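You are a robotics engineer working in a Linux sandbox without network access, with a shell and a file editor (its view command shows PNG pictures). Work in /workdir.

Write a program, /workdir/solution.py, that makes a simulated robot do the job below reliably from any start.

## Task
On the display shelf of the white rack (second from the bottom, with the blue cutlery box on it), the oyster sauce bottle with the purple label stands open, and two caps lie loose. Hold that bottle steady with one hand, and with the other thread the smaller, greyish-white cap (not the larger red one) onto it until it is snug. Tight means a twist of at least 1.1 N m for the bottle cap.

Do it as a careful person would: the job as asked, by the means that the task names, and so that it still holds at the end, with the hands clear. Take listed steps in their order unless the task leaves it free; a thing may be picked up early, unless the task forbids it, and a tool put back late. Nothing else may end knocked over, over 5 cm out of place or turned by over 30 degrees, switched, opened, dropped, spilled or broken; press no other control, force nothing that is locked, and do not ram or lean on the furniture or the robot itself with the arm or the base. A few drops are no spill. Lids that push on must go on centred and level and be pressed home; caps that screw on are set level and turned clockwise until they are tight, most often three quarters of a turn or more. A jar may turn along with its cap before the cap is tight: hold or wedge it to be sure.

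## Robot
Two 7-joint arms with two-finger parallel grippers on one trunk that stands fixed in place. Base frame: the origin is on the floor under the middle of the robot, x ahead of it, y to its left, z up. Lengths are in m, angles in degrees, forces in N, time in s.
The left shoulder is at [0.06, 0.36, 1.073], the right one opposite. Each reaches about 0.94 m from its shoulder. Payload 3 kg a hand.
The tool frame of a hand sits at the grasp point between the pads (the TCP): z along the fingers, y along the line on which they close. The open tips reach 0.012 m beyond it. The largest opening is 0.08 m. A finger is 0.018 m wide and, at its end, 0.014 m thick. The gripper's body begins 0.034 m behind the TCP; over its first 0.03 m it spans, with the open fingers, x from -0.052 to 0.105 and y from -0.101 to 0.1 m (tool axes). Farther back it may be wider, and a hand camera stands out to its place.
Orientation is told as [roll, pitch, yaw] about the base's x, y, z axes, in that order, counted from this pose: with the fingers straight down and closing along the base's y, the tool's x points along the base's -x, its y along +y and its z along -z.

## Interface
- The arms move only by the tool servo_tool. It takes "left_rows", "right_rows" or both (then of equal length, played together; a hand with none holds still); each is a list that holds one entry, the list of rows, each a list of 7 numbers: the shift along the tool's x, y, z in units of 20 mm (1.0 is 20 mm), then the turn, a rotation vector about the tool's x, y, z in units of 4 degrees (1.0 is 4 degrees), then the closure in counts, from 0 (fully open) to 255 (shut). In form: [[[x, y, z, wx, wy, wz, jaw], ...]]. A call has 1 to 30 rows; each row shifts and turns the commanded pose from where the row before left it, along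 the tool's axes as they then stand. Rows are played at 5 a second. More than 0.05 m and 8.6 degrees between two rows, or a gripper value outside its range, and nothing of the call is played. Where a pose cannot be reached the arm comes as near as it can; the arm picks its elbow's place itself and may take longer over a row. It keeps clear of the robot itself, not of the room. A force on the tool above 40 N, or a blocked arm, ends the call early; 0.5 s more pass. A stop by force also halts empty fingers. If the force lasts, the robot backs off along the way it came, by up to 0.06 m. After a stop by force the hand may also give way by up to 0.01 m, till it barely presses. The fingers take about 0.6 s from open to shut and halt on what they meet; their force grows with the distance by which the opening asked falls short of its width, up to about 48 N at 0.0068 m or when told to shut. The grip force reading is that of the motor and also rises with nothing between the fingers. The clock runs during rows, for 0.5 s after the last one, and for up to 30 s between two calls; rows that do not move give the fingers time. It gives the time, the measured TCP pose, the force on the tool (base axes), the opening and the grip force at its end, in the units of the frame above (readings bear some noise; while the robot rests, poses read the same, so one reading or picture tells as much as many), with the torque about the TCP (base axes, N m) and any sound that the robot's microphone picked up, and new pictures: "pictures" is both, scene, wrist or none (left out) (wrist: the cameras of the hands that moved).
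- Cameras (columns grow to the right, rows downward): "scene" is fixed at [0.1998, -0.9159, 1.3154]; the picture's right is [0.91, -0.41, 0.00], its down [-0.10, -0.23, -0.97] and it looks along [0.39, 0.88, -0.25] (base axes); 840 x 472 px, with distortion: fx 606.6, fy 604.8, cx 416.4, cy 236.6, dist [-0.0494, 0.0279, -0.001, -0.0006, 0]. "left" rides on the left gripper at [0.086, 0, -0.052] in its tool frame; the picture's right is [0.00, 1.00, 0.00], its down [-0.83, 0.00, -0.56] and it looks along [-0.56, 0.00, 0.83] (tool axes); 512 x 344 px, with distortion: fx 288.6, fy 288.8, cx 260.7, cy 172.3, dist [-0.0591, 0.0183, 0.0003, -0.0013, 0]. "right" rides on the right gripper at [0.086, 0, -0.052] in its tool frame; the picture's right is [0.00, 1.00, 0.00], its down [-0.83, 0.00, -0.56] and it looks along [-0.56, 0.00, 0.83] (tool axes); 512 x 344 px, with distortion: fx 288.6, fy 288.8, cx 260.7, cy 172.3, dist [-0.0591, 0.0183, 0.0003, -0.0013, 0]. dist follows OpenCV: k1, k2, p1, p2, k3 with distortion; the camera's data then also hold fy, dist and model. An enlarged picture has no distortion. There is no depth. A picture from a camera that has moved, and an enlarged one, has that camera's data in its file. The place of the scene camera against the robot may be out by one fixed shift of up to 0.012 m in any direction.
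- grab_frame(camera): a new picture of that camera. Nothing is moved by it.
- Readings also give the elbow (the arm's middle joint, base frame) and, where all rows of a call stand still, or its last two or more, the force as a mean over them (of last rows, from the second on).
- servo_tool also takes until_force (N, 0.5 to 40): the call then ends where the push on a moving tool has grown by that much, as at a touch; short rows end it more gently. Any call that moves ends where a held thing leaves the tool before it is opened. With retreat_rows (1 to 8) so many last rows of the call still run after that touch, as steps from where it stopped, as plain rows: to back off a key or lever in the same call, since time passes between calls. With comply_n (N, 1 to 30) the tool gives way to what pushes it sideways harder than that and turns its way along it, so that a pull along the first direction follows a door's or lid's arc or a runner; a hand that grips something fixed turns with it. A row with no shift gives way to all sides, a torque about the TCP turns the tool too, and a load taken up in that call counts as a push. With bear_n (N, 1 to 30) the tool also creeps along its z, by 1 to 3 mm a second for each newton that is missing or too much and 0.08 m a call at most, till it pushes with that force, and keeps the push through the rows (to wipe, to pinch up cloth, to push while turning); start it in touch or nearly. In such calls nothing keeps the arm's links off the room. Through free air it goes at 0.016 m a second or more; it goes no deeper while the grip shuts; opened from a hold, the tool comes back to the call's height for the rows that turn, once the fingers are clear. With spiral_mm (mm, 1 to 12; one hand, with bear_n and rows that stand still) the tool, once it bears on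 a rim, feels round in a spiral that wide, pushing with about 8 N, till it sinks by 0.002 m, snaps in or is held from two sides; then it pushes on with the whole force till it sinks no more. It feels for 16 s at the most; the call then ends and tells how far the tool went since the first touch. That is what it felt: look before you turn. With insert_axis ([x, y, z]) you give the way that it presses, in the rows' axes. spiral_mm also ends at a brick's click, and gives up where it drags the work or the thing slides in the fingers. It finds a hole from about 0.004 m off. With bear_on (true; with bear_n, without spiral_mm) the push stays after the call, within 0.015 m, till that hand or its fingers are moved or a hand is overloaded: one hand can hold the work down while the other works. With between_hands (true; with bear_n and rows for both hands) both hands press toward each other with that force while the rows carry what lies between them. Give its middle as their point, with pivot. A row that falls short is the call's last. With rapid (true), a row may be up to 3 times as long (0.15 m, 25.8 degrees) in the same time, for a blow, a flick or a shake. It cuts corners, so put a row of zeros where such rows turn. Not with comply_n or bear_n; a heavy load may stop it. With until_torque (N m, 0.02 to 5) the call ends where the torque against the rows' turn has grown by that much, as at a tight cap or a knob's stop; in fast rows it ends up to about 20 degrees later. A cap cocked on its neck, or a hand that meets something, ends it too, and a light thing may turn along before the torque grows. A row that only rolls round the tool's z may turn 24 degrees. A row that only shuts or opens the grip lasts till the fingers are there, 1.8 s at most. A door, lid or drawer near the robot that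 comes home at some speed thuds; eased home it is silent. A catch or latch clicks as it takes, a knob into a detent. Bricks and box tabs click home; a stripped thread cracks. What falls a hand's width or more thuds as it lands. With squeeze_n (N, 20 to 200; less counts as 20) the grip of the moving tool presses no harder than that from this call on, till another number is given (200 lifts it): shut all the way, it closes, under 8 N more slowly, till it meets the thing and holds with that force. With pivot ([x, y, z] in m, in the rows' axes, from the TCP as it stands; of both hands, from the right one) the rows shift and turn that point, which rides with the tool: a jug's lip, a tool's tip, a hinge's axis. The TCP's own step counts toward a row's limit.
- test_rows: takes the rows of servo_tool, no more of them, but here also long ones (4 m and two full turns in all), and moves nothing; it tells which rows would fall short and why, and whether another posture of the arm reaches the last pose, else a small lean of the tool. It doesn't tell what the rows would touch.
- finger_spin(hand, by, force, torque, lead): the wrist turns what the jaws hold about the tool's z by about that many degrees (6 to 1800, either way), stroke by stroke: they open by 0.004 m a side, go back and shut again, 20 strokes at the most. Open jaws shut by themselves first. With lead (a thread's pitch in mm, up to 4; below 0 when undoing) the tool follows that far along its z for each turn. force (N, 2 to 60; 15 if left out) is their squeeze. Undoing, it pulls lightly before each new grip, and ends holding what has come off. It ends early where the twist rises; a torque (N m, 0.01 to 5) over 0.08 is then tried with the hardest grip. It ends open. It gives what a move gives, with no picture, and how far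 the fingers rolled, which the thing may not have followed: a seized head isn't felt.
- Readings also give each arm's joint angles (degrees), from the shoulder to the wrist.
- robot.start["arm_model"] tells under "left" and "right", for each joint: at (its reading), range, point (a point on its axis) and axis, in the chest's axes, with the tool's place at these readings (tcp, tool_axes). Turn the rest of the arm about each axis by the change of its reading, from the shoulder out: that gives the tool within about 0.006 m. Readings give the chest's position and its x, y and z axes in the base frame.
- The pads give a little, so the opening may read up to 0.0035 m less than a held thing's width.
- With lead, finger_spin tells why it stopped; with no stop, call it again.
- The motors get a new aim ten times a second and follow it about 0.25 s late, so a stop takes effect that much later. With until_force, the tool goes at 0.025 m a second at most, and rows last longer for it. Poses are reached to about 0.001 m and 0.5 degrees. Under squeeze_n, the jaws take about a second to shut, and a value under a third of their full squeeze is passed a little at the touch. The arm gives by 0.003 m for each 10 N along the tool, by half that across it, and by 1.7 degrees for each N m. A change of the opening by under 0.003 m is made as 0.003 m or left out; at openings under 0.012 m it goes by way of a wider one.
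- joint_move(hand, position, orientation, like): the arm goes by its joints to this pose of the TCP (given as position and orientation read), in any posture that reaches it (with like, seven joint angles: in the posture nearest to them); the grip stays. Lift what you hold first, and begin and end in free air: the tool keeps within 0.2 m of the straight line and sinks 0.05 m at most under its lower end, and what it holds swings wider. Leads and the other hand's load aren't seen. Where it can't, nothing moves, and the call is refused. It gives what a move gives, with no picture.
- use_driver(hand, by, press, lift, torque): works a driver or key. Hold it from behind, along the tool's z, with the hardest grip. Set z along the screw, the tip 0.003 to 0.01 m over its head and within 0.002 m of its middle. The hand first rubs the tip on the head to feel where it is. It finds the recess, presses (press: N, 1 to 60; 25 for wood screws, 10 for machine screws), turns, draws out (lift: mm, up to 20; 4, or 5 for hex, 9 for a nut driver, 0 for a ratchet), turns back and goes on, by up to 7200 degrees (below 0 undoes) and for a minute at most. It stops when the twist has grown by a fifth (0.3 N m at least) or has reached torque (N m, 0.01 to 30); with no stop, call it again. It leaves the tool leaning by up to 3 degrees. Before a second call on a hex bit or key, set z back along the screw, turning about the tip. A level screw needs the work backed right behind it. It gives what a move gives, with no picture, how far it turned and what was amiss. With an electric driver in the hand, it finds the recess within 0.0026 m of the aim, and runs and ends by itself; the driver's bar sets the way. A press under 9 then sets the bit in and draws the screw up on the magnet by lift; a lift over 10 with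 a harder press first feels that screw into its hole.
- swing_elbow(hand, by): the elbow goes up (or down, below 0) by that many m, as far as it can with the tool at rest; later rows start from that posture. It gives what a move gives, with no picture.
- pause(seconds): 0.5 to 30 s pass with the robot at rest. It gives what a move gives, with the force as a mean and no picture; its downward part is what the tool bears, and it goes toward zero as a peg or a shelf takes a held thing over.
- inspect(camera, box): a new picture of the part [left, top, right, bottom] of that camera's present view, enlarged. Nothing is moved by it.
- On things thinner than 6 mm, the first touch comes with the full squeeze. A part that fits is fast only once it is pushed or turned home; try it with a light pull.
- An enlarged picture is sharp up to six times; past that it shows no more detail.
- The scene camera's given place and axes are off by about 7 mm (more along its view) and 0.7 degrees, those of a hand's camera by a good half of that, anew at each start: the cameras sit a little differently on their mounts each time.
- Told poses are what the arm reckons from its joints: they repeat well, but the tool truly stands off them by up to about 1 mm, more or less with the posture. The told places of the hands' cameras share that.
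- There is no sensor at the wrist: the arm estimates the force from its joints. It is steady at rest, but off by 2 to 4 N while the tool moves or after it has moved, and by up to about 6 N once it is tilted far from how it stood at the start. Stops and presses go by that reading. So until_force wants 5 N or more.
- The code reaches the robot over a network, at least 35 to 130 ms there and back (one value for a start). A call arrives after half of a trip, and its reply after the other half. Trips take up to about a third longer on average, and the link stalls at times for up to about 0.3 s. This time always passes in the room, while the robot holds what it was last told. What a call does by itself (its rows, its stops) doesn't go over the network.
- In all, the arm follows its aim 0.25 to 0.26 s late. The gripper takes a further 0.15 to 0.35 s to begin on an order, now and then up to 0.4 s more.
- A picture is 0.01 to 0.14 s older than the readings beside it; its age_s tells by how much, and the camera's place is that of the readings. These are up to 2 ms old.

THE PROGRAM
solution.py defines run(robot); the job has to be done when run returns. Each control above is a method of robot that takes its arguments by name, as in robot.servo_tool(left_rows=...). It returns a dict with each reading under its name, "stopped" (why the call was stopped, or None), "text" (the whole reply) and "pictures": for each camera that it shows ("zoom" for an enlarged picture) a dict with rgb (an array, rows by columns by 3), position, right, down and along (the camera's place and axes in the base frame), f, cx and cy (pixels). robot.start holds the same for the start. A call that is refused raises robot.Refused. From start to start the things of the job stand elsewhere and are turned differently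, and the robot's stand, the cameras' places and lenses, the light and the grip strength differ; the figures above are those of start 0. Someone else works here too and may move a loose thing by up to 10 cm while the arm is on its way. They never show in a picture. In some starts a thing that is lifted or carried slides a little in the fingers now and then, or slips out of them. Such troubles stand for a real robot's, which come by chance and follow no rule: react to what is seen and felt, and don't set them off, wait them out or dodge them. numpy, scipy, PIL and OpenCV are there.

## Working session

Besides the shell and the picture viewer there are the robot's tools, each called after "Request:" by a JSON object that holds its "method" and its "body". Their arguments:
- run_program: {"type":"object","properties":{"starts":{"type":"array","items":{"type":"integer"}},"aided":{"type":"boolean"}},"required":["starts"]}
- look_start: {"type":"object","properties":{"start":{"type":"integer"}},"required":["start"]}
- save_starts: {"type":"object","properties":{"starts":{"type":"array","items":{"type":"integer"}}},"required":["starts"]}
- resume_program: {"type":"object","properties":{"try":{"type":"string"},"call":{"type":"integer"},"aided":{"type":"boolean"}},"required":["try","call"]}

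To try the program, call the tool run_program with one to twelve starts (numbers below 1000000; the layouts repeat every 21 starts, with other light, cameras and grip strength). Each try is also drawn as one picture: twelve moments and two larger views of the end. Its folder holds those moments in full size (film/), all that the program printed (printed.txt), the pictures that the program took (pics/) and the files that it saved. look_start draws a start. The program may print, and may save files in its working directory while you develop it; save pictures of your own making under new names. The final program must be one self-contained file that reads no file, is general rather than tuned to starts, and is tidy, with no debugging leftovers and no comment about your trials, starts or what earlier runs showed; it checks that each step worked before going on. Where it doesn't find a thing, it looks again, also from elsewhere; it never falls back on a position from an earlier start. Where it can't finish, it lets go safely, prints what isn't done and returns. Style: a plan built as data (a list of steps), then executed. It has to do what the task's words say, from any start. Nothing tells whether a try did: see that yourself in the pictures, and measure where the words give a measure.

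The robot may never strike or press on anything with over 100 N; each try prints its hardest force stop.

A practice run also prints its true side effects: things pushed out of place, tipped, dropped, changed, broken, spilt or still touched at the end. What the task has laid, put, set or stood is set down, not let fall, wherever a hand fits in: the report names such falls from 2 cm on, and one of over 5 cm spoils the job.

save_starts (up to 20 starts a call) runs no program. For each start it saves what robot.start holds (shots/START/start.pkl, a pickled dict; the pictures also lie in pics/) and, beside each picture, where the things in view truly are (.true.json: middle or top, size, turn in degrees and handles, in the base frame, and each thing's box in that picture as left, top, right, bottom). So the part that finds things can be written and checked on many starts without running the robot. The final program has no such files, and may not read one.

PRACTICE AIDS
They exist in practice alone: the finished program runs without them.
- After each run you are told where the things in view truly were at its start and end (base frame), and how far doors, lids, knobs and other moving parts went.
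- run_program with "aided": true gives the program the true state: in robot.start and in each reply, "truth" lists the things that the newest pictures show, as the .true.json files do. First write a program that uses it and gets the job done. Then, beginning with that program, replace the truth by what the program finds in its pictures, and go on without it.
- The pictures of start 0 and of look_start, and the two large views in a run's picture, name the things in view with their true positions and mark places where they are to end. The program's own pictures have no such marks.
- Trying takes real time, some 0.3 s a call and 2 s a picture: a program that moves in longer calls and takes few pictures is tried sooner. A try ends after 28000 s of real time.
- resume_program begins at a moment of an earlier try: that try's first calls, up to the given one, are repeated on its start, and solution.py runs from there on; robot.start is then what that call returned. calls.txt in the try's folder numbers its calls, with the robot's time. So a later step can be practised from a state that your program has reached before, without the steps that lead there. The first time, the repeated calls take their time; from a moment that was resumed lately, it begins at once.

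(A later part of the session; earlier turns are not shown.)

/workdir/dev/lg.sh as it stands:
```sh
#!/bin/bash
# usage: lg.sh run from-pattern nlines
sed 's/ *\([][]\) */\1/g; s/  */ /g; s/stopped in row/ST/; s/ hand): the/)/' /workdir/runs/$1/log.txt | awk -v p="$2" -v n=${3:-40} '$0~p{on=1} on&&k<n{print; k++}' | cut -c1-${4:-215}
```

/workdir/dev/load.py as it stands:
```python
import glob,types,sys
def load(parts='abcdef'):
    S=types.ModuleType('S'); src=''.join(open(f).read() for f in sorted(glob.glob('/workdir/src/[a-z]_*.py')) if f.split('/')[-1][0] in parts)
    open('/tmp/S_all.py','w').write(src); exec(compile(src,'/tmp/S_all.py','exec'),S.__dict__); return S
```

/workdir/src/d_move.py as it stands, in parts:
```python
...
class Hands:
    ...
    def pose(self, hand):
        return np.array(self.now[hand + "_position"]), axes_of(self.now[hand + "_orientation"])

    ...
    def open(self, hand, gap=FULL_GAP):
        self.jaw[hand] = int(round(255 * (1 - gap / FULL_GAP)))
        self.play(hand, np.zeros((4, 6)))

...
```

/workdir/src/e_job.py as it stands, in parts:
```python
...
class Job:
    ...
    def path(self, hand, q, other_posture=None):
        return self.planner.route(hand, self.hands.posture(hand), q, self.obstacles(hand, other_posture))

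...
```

View /workdir/runs/027_start57/film.png

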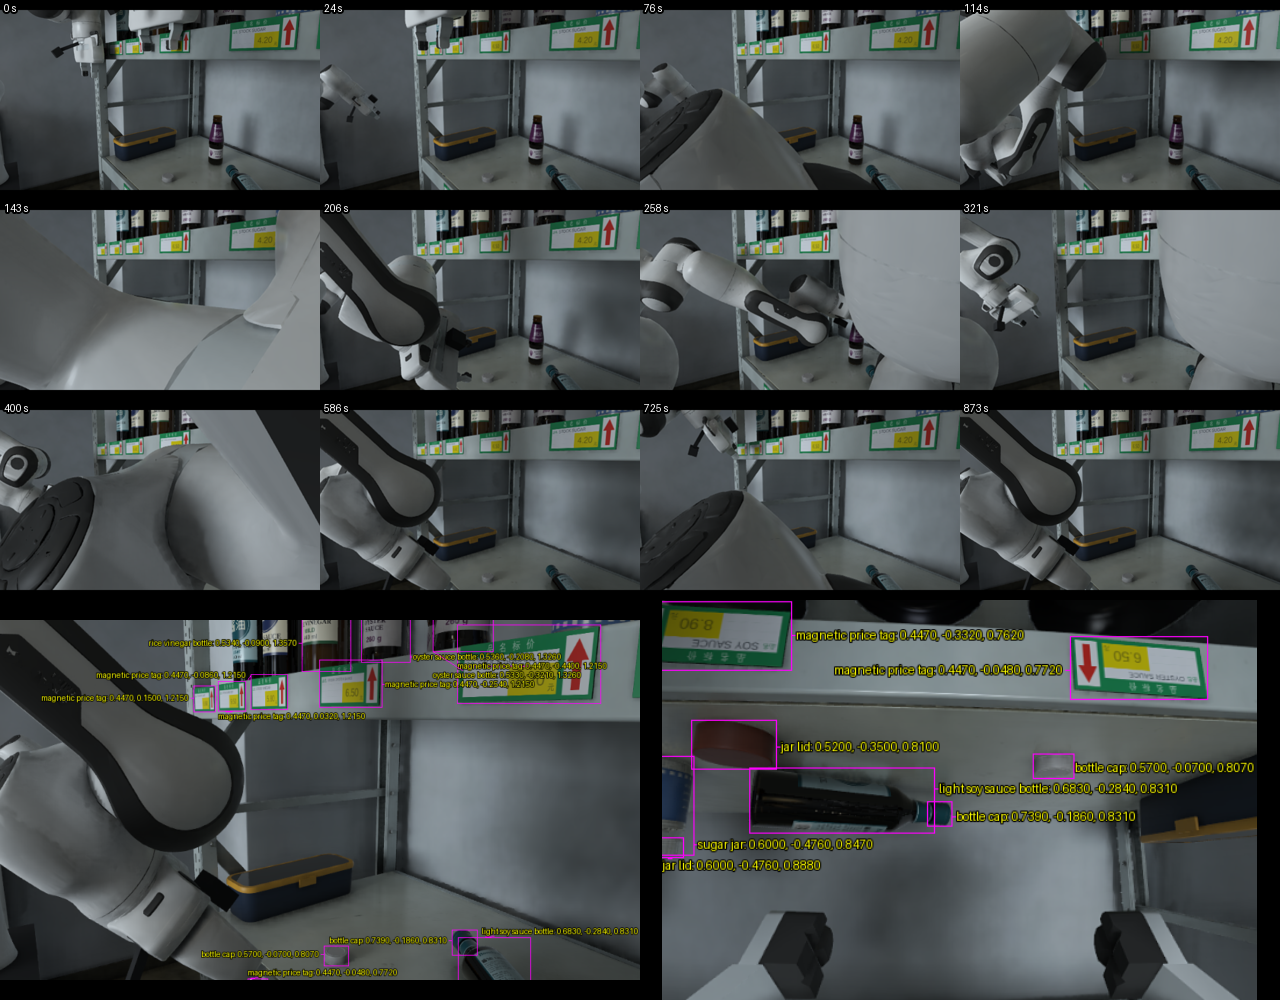

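```bash
cd /workdir; dev/lg.sh 027_start57 "== bring the bottle out" 14 300; cat runs/027_start57/printed.txt | head -5; sed -n '158,170p' runs/027_start57/calls.txt; python3 - <<'E'
import pickle,sys,numpy as np
sys.path.insert(0,'dev')
np.set_printoptions(suppress=True,linewidth=220,precision=3)
T=pickle.load(open('runs/027_start57/team2.pkl','rb'))
for p,r in T.carry.poses: print(p,r[:,2])
E
```

```text
== bring the bottle out
158 t258 servo l{'squeeze_n': 200}[0.7915 -0.0655 0.9714]gap 0.0319/0.0800 g46 F[0.4 -0.2 -1.1]Tz 0.07/-0.38 q7 -170 sc 1.00 b ([0.793, -0.066, 0.891], -53.0, 0) c ([0.739, -0.186, 0.831], 150.0, 90) 
159 t259 servo l[0.792 -0.0655 0.9862]gap 0.0319/0.0800 g46 F[0.5 0.3 -6.5]Tz 0.04/-0.38 q7 -168 sc 0.62 b ([0.793, -0.066, 0.906], -53.0, 0) c ([0.739, -0.186, 0.831], 150.0, 90) 
160 t261 servo l[0.7466 -0.0601 0.9863]gap 0.0319/0.0800 g46 F[1. -0.2 -4.7]Tz 0.21/-0.37 q7 -174 sc 0.60 b ([0.747, -0.061, 0.906], -53.0, 0) c ([0.739, -0.186, 0.831], 150.0, 90) 
161 t263 servo l[0.658 -0.1584 0.9871]gap 0.0319/0.0800 g46 F[2.1 -0.2 -4.5]Tz 0.06/-0.39 q7 -188 sc 0.59 b ([0.659, -0.159, 0.907], -77.0, 0) c ([0.739, -0.186, 0.831], 150.0, 90) 
162 t264 servo l[0.613 -0.2164 0.986]gap 0.0319/0.0800 g46 F[0.8 -0.6 -3.6]Tz 0.16/-0.35 q7 -187 sc 0.60 b ([0.613, -0.217, 0.906], -86.0, 0) c ([0.739, -0.186, 0.831], 150.0, 90) 
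163 t266 servo l[0.5283 -0.2401 0.9871]gap 0.0319/0.0800 g46 F[0.9 -0.2 -4.4]Tz 0.02/-0.16 q7 -183 sc 0.67 b ([0.529, -0.241, 0.906], -108.0, 0) c ([0.57, -0.07, 0.807], -90.0, 0) 
164 t268 servo l[0.408 -0.3049 0.9867]gap 0.0000/0.0800 g35 F[1. -1.3 1.2]Tz 0.18/-0.21 q7 -180 sc 0.72 b ([0.441, -0.238, 0.877], -86.0, 48) c ([0.57, -0.07, 0.807], -90.0, 0) ST 7 (left) held thing left the tool; the comman
!! TROUBLE ST 7 (left) held thing left the tool; the commanded pose is now the measured one
 cpu 0.0
165 t270 servo l[0.4077 -0.3048 0.9867]gap 0.0800/0.0800 g0 F[1.6 -0.8 0.9]Tz 0.05/-0.22 q7 -180 sc 0.72 b ([0.441, -0.238, 0.877], -86.0, 48) c ([0.57, -0.07, 0.807], -90.0, 0) 
== find the bottle and the cap
166 t272 servo l[0.5279 -0.2408 0.9874]gap 0.0800/0.0800 g0 F[0.5 -1.5 0.4]Tz 0.07/-0.21 q7 -177 sc 0.65 b ([0.441, -0.237, 0.877], -85.0, 48) c ([0.57, -0.07, 0.807], -90.0, 0) 
167 t274 servo l[0.6133 -0.2154 0.987]gap 0.0800/0.0800 g0 F[-0.3 0.1 -0.8]Tz 0.17/-0.17 q7 -178 sc 0.58 b ([0.441, -0.236, 0.876], -84.0, 49) c ([0.739, -0.186, 0.831], 150.0, 90) 
Could not bring the arms into place: the right arm has no clear way
Could not bring the bottle out: stopped in row 7 (left hand): the held thing left the tool; the commanded pose is now the measured one
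Could not find the bottle and the cap: the bottle was not seen on the shelf
Could not find the bottle and the cap: the bottle was not seen on the shelf
Could not find the bottle and the cap: the bottle was not seen on the shelf
158 258.0 s servo_tool
159 259.4 s servo_tool
160 260.7 s servo_tool
161 262.7 s servo_tool
162 264.2 s servo_tool
163 265.8 s servo_tool
164 268.0 s servo_tool
165 270.0 s servo_tool
166 272.1 s servo_tool
167 273.7 s servo_tool
168 275.1 s servo_tool
169 277.2 s servo_tool
170 278.4 s servo_tool
[ 0.787 -0.064  0.972] [ 0.861 -0.093 -0.5  ]
[ 0.787 -0.064  0.987] [ 0.861 -0.093 -0.5  ]
[ 0.743 -0.059  0.987] [ 0.861 -0.093 -0.5  ]
[ 0.653 -0.157  0.987] [ 0.747 -0.438 -0.5  ]
[ 0.61  -0.215  0.987] [ 0.667 -0.552 -0.5  ]
[ 0.525 -0.238  0.987] [ 0.422 -0.756 -0.5  ]
[ 0.403 -0.303  0.987] [ 0.215 -0.839 -0.5  ]
[ 0.3   -0.197  1.012] [-0.103 -0.86  -0.5  ]
```

```bash
cd /workdir; grep -n "TROUBLE\|team\|cpu [0-9][0-9]" runs/027_start56/log.txt | head -8; dev/lg.sh 027_start56 "== hold the bottle steady" 60 200 | cut -c1-175; python3 - <<'E'
import pickle,sys,numpy as np
np.set_printoptions(suppress=True,linewidth=220,precision=3)
T=pickle.load(open('runs/027_start57/team2.pkl','rb')); print(T.hold.pose[0],T.hold.pose[1][:,2])
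T=pickle.load(open('runs/027_start56/team1.pkl','rb'))
print(T.screw.q,T.screw.score,T.cap.q,T.hold.q,T.carry.away[-1])
E
```

```text
54:   cpu 27.7
78:   team right 0.53 [0.3  0.3  0.92] carry 0.53 dip 30 legs 10 entry 0.74 cap 0.78 q 90
79:   cpu 53.5
161:!! TROUBLE the right arm has no clear way
199:!! TROUBLE the right arm has no clear way
237:!! TROUBLE the right arm has no clear way
275:!! TROUBLE the right arm has no clear way
313:!! TROUBLE the right arm has no clear way
== hold the bottle steady
102 t171 servo l[0.3 0.3027 0.9802]gap 0.0799/0.0322 g0 F[2.4 1.2 0.]Tz 0.06/-0.27 q7 -170 sc 0.29 b ([0.302, 0.298, 1.01], -84.0, 1) c ([0.57, 0.13, 0.807], -90.0, 0) 
103 t174 servo l{'squeeze_n': 200}[0.3005 0.3028 0.98]gap 0.0518/0.0322 g44 F[1.7 0.9 -0.3]Tz 0.40/-0.26 q7 -170 sc 0.28 b ([0.3, 0.299, 1.01], -84.0, 0) c ([0.57, 0.13, 0.807
104 t175 servo r[0.2995 0.2971 1.0916]gap 0.0326/0.0518 g6 F[-3.3 2. 2.5]Tz -0.21/0.45 q7 -153 sc 0.99 b ([0.301, 0.299, 1.01], -84.0, 0) c ([0.57, 0.13, 0.807], -90.0, 0) 
105 t177 servo r[0.2994 0.2974 1.092]gap 0.0356/0.0518 g0 F[-1.3 1.1 3.2]Tz -0.24/0.39 q7 -153 sc 1.01 b ([0.3, 0.299, 1.01], -84.0, 0) c ([0.57, 0.13, 0.807], -90.0, 0) 
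106 t179 servo r[0.2994 0.2974 1.0919]gap 0.0407/0.0518 g0 F[-1.3 1.1 3.2]Tz -0.24/0.39 q7 -153 sc 1.01 b ([0.3, 0.299, 1.01], -84.0, 0) c ([0.57, 0.13, 0.807], -90.0, 0) 
107 t181 servo r[0.2994 0.2975 1.0918]gap 0.0796/0.0518 g0 F[-1.3 1.1 3.2]Tz -0.24/0.38 q7 -153 sc 1.01 b ([0.3, 0.299, 1.01], -84.0, 0) c ([0.57, 0.13, 0.807], -90.0, 0) 
108 t183 servo r[0.2825 0.1989 1.0902]gap 0.0796/0.0518 g0 F[-2.6 0.4 0.9]Tz -0.29/0.24 q7 -150 sc 0.35 b ([0.3, 0.299, 1.01], -84.0, 0) c ([0.57, 0.13, 0.807], -90.0, 0) 
 cpu 0.0
== find the cap
 cpu 0.0
== pick up the cap
109 t185 joint r[0.3283 0.1754 1.0452]gap 0.0796/0.0518 g0 F[-1.3 0.7 2.3]Tz -0.15/-0.08 q7 -132 sc 1.50 qdev 13 like[56. 3. 1. 139. -35. -12. -124.]got[45. 3. 13. 140. -27. -
110 t187 joint r[0.3534 0.1314 1.0029]gap 0.0796/0.0518 g0 F[0.5 1.7 0.3]Tz -0.04/0.09 q7 -97 sc 1.98 qdev 17 like[70. 1. -14. 141. -24. 5. -98.]got[53. 2. 3. 141. -26. 5. -97
111 t189 joint r[0.3488 0.0789 0.9634]gap 0.0796/0.0518 g0 F[1.4 2. 0.7]Tz 0.05/0.04 q7 -72 sc 2.26 qdev 31 like[84. -0. -28. 142. -13. 21. -72.]got[53. -0. 4. 142. -13. 21. -
112 t191 joint r[0.3137 0.0259 0.9291]gap 0.0796/0.0518 g0 F[0.5 1.2 0.3]Tz 0.08/-0.08 q7 -46 sc 1.96 qdev 10 like[99. -2. -42. 144. -2. 38. -46.]got[88. -2. -32. 144. -1. 38.
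113 t192 servo r[0.3144 0.026 0.8494]gap 0.0796/0.0518 g0 F[-0.7 0.6 0.3]Tz -0.04/0.10 q7 -58 sc 1.24 b ([0.3, 0.299, 1.01], -84.0, 0) c ([0.57, 0.13, 0.807], -90.0, 0) 
114 t196 servo r[0.5642 0.1284 0.8504]gap 0.0796/0.0518 g0 F[0.6 0.5 0.5]Tz -0.08/0.22 q7 -73 sc 0.90 b ([0.3, 0.299, 1.01], -84.0, 0) c ([0.57, 0.13, 0.807], -90.0, 0) 
115 t196 grab_ r[0.5642 0.1284 0.8504]gap 0.0796/0.0518 g0 F[0.6 0.5 0.5]Tz -0.08/0.22 q7 -73 sc 0.90 b ([0.3, 0.299, 1.01], -84.0, 0) c ([0.57, 0.13, 0.807], -90.0, 0) 
 find_cap[0.5685 0.132 0.8]
116 t197 servo r[0.5689 0.1314 0.8447]gap 0.0796/0.0518 g0 F[0.2 -0.4 1.6]Tz 0.04/0.30 q7 -73 sc 0.97 b ([0.3, 0.299, 1.01], -84.0, 0) c ([0.57, 0.13, 0.807], -90.0, 0) 
117 t198 servo r[0.5682 0.1322 0.8147]gap 0.0796/0.0518 g0 F[1.3 0.8 1.2]Tz -0.01/0.29 q7 -74 sc 0.70 b ([0.3, 0.299, 1.01], -84.0, 0) c ([0.57, 0.13, 0.807], -90.0, 0) 
118 t200 servo r[0.5682 0.1327 0.8143]gap 0.0796/0.0518 g0 F[0.7 0.8 -1.3]Tz -0.07/0.40 q7 9 sc 0.70 b ([0.3, 0.299, 1.01], -84.0, 0) c ([0.57, 0.13, 0.807], -90.0, 0) 
119 t205 servo r{'squeeze_n': 20}[0.568 0.1322 0.8149]gap 0.0373/0.0518 g17 F[1.1 0.4 -0.8]Tz -0.06/0.43 q7 9 sc 0.70 b ([0.3, 0.299, 1.01], -84.0, 0) c ([0.57, 0.132, 0.807],
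120 t206 servo r[0.568 0.1322 0.8149]gap 0.0376/0.0518 g6 F[1.1 0.3 -0.7]Tz -0.05/0.43 q7 9 sc 0.72 b ([0.3, 0.299, 1.01], -84.0, 0) c ([0.57, 0.132, 0.807], -89.0, 0) 
121 t208 servo r[0.5681 0.1323 0.8148]gap 0.0407/0.0518 g0 F[1.1 0.3 -0.7]Tz -0.06/0.41 q7 9 sc 0.72 b ([0.3, 0.299, 1.01], -84.0, 0) c ([0.57, 0.132, 0.807], -89.0, 0) 
122 t209 servo r[0.5681 0.1323 0.8148]gap 0.0455/0.0518 g0 F[1.2 0.3 -0.7]Tz -0.06/0.42 q7 9 sc 0.71 b ([0.3, 0.299, 1.01], -84.0, 0) c ([0.57, 0.132, 0.807], -89.0, 0) 
123 t211 servo r[0.5681 0.1323 0.8148]gap 0.0596/0.0518 g0 F[1.1 0.3 -0.7]Tz -0.07/0.44 q7 9 sc 0.71 b ([0.3, 0.299, 1.01], -84.0, 0) c ([0.57, 0.132, 0.807], -89.0, 0) 
124 t213 servo r[0.5676 0.1322 0.8149]gap 0.0596/0.0518 g0 F[-0.3 0.2 -0.8]Tz 0.09/0.24 q7 -75 sc 0.73 b ([0.3, 0.299, 1.01], -84.0, 0) c ([0.57, 0.132, 0.807], -89.0, 0) 
125 t216 servo r{'squeeze_n': 20}[0.5682 0.1323 0.815]gap 0.0378/0.0518 g18 F[0.4 0.4 -0.2]Tz 0.06/0.28 q7 -74 sc 0.72 b ([0.3, 0.299, 1.01], -84.0, 0) c ([0.569, 0.132, 0.807
126 t217 servo r[0.5693 0.1309 0.8443]gap 0.0378/0.0518 g18 F[0.1 0.4 -0.4]Tz 0.05/0.17 q7 -73 sc 0.97 b ([0.3, 0.299, 1.01], -84.0, 0) c ([0.57, 0.13, 0.837], -89.0, 0) 
127 t218 servo r[0.5643 0.128 0.8499]gap 0.0378/0.0518 g18 F[1.1 1.8 -0.8]Tz -0.05/0.15 q7 -73 sc 0.92 b ([0.3, 0.299, 1.01], -84.0, 0) c ([0.565, 0.127, 0.842], -89.0, 0) 
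128 t222 servo r[0.3146 0.0246 0.8493]gap 0.0378/0.0518 g18 F[0.5 1.6 -1.1]Tz -0.02/0.06 q7 -58 sc 1.28 b ([0.3, 0.299, 1.01], -84.0, 0) c ([0.315, 0.024, 0.841], -89.0, 0) 
129 t223 servo r[0.314 0.0254 0.9296]gap 0.0378/0.0518 g18 F[1.4 1.8 0.2]Tz -0.02/0.08 q7 -46 sc 1.92 b ([0.3, 0.299, 1.01], -84.0, 0) c ([0.314, 0.025, 0.921], -89.0, 0) 
 cpu 0.9
== hold the bottle upright under the cap
!! TROUBLE the right arm has no clear way
 cpu 0.0
== find the cap
130 t224 joint r[0.314 0.0256 0.9293]gap 0.0378/0.0518 g18 F[1.4 1.7 0.1]Tz 0.01/0.03 q7 -46 sc 1.93 qdev 7 b ([0.3, 0.299, 1.01], -84.0, 0) c ([0.314, 0.025, 0.921], -89.0, 0
131 t225 servo r[0.3148 0.0257 0.85]gap 0.0378/0.0518 g18 F[0.3 0.4 1.3]Tz 0.03/0.31 q7 -58 sc 1.20 b ([0.3, 0.299, 1.01], -84.0, 0) c ([0.315, 0.025, 0.842], -89.0, 0) 
132 t229 servo r[0.5643 0.1275 0.8496]gap 0.0378/0.0518 g18 F[-0.1 0. -1.3]Tz 0.02/0.08 q7 -73 sc 0.94 b ([0.3, 0.299, 1.01], -84.0, 0) c ([0.565, 0.127, 0.842], -89.0, 0) 
133 t230 servo r[0.5695 0.1315 0.8291]gap 0.0378/0.0518 g18 F[2. -0.7 -1.3]Tz 0.09/0.03 q7 -73 sc 0.92 b ([0.3, 0.299, 1.01], -84.0, 0) c ([0.57, 0.131, 0.822], -89.0, 0) 
134 t232 servo r{'until_force': 6}[0.5683 0.132 0.8147]gap 0.0378/0.0518 g18 F[0.6 -0.3 0.6]Tz 0.06/0.01 q7 -74 sc 0.72 b ([0.3, 0.299, 1.01], -84.0, 0) c ([0.569, 0.131, 0.80
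135 t234 servo r[0.5684 0.132 0.8147]gap 0.0374/0.0518 g42 F[0.5 -0.5 2.5]Tz 0.05/0.02 q7 -74 sc 0.69 b ([0.3, 0.299, 1.01], -84.0, 0) c ([0.569, 0.131, 0.807], -89.0, 0) 
136 t235 servo r[0.5686 0.1322 0.8136]gap 0.0414/0.0518 g0 F[0.9 0.3 -0.5]Tz 0.08/0.01 q7 -74 sc 0.68 b ([0.3, 0.299, 1.01], -84.0, 0) c ([0.569, 0.131, 0.807], -89.0, 0) 
137 t237 servo r[0.5686 0.1322 0.8136]gap 0.0464/0.0518 g0 F[0.8 0.3 -0.5]Tz 0.08/0.02 q7 -74 sc 0.68 b ([0.3, 0.299, 1.01], -84.0, 0) c ([0.569, 0.131, 0.807], -89.0, 0) 
138 t239 servo r[0.5686 0.1323 0.8136]gap 0.0799/0.0518 g0 F[0.9 0.3 -0.5]Tz 0.09/0.03 q7 -74 sc 0.68 b ([0.3, 0.299, 1.01], -84.0, 0) c ([0.569, 0.131, 0.807], -89.0, 0) 
139 t240 servo r[0.5631 0.1272 0.8498]gap 0.0799/0.0518 g0 F[1.8 -0.5 -0.4]Tz 0.07/0.04 q7 -74 sc 0.93 b ([0.3, 0.299, 1.01], -84.0, 0) c ([0.569, 0.131, 0.807], -89.0, 0) 
140 t244 servo r[0.3153 0.0242 0.8501]gap 0.0799/0.0518 g0 F[1.5 0.3 -0.3]Tz 0.03/0.02 q7 -58 sc 1.30 b ([0.3, 0.299, 1.01], -84.0, 0) c ([0.569, 0.131, 0.807], -89.0, 0) 
141 t245 servo r[0.3142 0.0252 0.9297]gap 0.0799/0.0518 g0 F[0.8 0.6 1.4]Tz -0.03/0.03 q7 -46 sc 1.95 b ([0.3, 0.299, 1.01], -84.0, 0) c ([0.569, 0.131, 0.807], -89.0, 0) 
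 cpu 0.1
== pick up the cap
142 t247 joint r[0.3147 0.0288 0.9292]gap 0.0799/0.0518 g0 F[2.1 1.6 -0.9]Tz 0.10/0.03 q7 -27 sc 1.92 qdev 10 b ([0.3, 0.299, 1.01], -84.0, 0) c ([0.569, 0.131, 0.807], -89.0,
143 t248 servo r[0.3139 0.0296 0.8497]gap 0.0799/0.0518 g0 F[0. -0.7 -0.5]Tz 0.11/0.01 q7 -38 sc 1.15 b ([0.3, 0.299, 1.01], -84.0, 0) c ([0.569, 0.131, 0.807], -89.0, 0) 
144 t252 servo r[0.5677 0.1324 0.8491]gap 0.0799/0.0518 g0 F[0.1 -0.8 1.9]Tz -0.07/0.09 q7 -54 sc 0.94 b ([0.3, 0.299, 1.01], -84.0, 0) c ([0.569, 0.131, 0.807], -89.0, 0) 
145 t252 grab_ r[0.5677 0.1324 0.8491]gap 0.0799/0.0518 g0 F[0.1 -0.8 1.9]Tz -0.07/0.09 q7 -54 sc 0.94 b ([0.3, 0.299, 1.01], -84.0, 0) c ([0.569, 0.131, 0.807], -89.0, 0) 
 find_cap[0.569 0.1355 0.8]
146 t253 servo r[0.5685 0.1357 0.845]gap 0.0799/0.0518 g0 F[0.2 -0.1 1.8]Tz 0.02/0.07 q7 -53 sc 1.00 b ([0.3, 0.299, 1.01], -84.0, 0) c ([0.569, 0.131, 0.807], -89.0, 0) 
147 t254 servo r[0.5696 0.1361 0.8146]gap 0.0799/0.0518 g0 F[0. 0. 0.3]Tz 0.06/0.10 q7 -54 sc 0.72 b ([0.3, 0.299, 1.01], -84.0, 0) c ([0.569, 0.131, 0.807], -89.0, 0) 
[ 0.301 -0.203  0.9  ] [-0.401  0.916  0.   ]
[ 55.902  30.591  21.382  63.705 -10.703  87.506 -45.   ] 0.7259964963706219 [ 98.523  -1.963 -42.073 143.929  -2.158  37.548 -45.765] [  39.929  -16.528  -76.188  164.602   47.632   90.731 -155.   ] [  21.876    5.086   35.051  138.43   -44.682  -26.616 -153.207]
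```

```bash
cd /workdir/dev; python3 ns3.py 027_start51 45 72; python3 - <<'E'
import pickle,numpy as np
np.set_printoptions(suppress=True,linewidth=220,precision=1)
T=pickle.load(open('/workdir/runs/027_start51/team1.pkl','rb'))
print(T.carry.entry.trail[::-1][::4]); print(T.carry.trail[:6])
st=pickle.load(open('/workdir/shots/0/start.pkl','rb')); print(st['arm_model']['right']['range'])
E
```

```text
50 r 4 [ 88.4  71.9 -84.7 112.8 137.9 111.3  68.1] step 12 null dev 1.1 n [-1 -6  3 -1 -6 -4 -3] elbow z 1.164
51 r 4 [ 88.8  71.9 -83.7 116.  143.2  98.4  72.7] step 13 null dev 0.0 n [-1 -6  3 -1 -5 -3 -4] elbow z 1.163
52 r 4 [ 88.8  70.1 -81.3 116.1 147.2  81.2  76.1] step 17 null dev 4.2 n [-1 -7  3 -1 -4 -3 -4] elbow z 1.169
53 r 4 [ 87.2  72.5 -79.7 111.9 152.4  63.   81.7] step 18 null dev 0.5 n [-1 -7  3 -1 -3 -3 -5] elbow z 1.154
54 r 3 [ 90.3  72.7 -80.2 115.4 154.7  49.7  85.9] step 13 null dev -0.0 n [-1 -7  3 -1 -2 -3 -6] elbow z 1.154
55 r 4 [ 91.1  73.5 -79.5 115.5 157.5  34.7  90. ] step 15 null dev 0.5 n [-1 -6  2 -1  1 -2 -7] elbow z 1.148
56 r 3 [ 88.1  74.1 -80.1 117.7 158.1  36.5  89.8] step 3 null dev -0.5 n [-1 -6  2 -1  1 -2 -7] elbow z 1.146
57 r 3 [ 84.4  74.2 -80.1 118.5 157.8  36.6  90.3] step 4 null dev -0.0 n [-1 -6  2 -1  1 -2 -7] elbow z 1.145
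58 r 3 [ 80.1  75.  -80.3 119.2 159.   38.6  89.4] step 4 null dev 0.2 n [-1 -7  2 -1  0 -2 -7] elbow z 1.141
60 r 3 [ 75.1  75.6 -80.2 118.5 158.2  38.9  90.5] step 5 null dev -0.5 n [-1 -7  2 -1  0 -2 -7] elbow z 1.138
62 r 3 [ 69.8  76.4 -79.9 117.  159.   38.8  90.5] step 5 null dev 0.4 n [-1 -7  2 -1  0 -2 -7] elbow z 1.133
64 r 3 [ 63.7  76.8 -79.5 114.6 158.1  39.2  91. ] step 6 null dev 0.4 n [-1 -7  2 -1  0 -2 -7] elbow z 1.131
66 r 3 [ 57.7  78.5 -79.2 111.4 158.4  38.3  92.5] step 6 null dev -0.8 n [-1 -6  3 -1  0 -2 -7] elbow z 1.121
68 r 3 [ 48.7  76.8 -75.9  98.4 155.6  32.9  92.2] step 13 null dev 5.8 n [-2 -6  4 -1  0 -2 -7] elbow z 1.126
70 r 2 [ 46.7  77.1 -75.4  95.4 154.9  32.   92.8] step 3 null dev 0.4 n [-2 -6  4 -1  0 -2 -6] elbow z 1.123
71 r 5 [ 38.6  76.3 -71.5  83.5 151.4  27.4  93.2] step 12 null dev 5.5 n [-2 -5  5 -1  0 -2 -6] elbow z 1.123
72 r 6 [ 38.7  76.3 -71.5  83.5 151.5  27.4  93.1] step 0 null dev 0.0 n [-2 -5  5 -1  0 -2 -6] elbow z 1.123
[[ 87.   79.7 -88.7 106.6 141.3 127.4  67.9]
 [ 88.9  78.8 -87.6 114.  145.4 113.6  72.8]
 [ 90.2  78.9 -86.2 117.3 150.3  96.9  78.4]
 [ 89.8  80.2 -84.6 115.6 154.8  77.5  84.8]
 [ 90.8  81.5 -83.6 115.1 157.2  58.9  91. ]
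 [ 92.7  81.8 -82.8 116.7 157.1  42.2  97.2]
 [ 89.2  82.1 -82.6 118.6 157.4  39.1  98.4]
 [ 83.4  82.7 -82.6 119.9 158.1  40.6  98.1]
 [ 76.3  83.5 -82.5 119.2 158.6  41.5  98.1]
 [ 68.1  84.5 -82.4 116.6 158.7  41.7  98.6]
 [ 59.   85.6 -82.1 112.  158.5  40.8  99.7]]
[[ 42.6  88.5 -81.7  85.9 153.1  32.3 107. ]
 [ 42.8  87.2 -82.2  86.4 151.1  32.7 107.9]
 [ 45.5  86.7 -82.3  90.8 152.2  34.2 106.4]
 [ 48.1  86.2 -82.5  95.  153.2  35.5 105.1]
 [ 50.6  85.7 -82.6  99.  154.   36.8 103.9]
 [ 52.1  85.6 -82.5  99.3 153.9  36.5 103.9]]
[[-164.0, 164.0], [-99.0, 99.0], [-164.0, 164.0], [6.0, 174.0], [-164.0, 164.0], [-33.0, 179.0], [-209.0, 119.0]]
```

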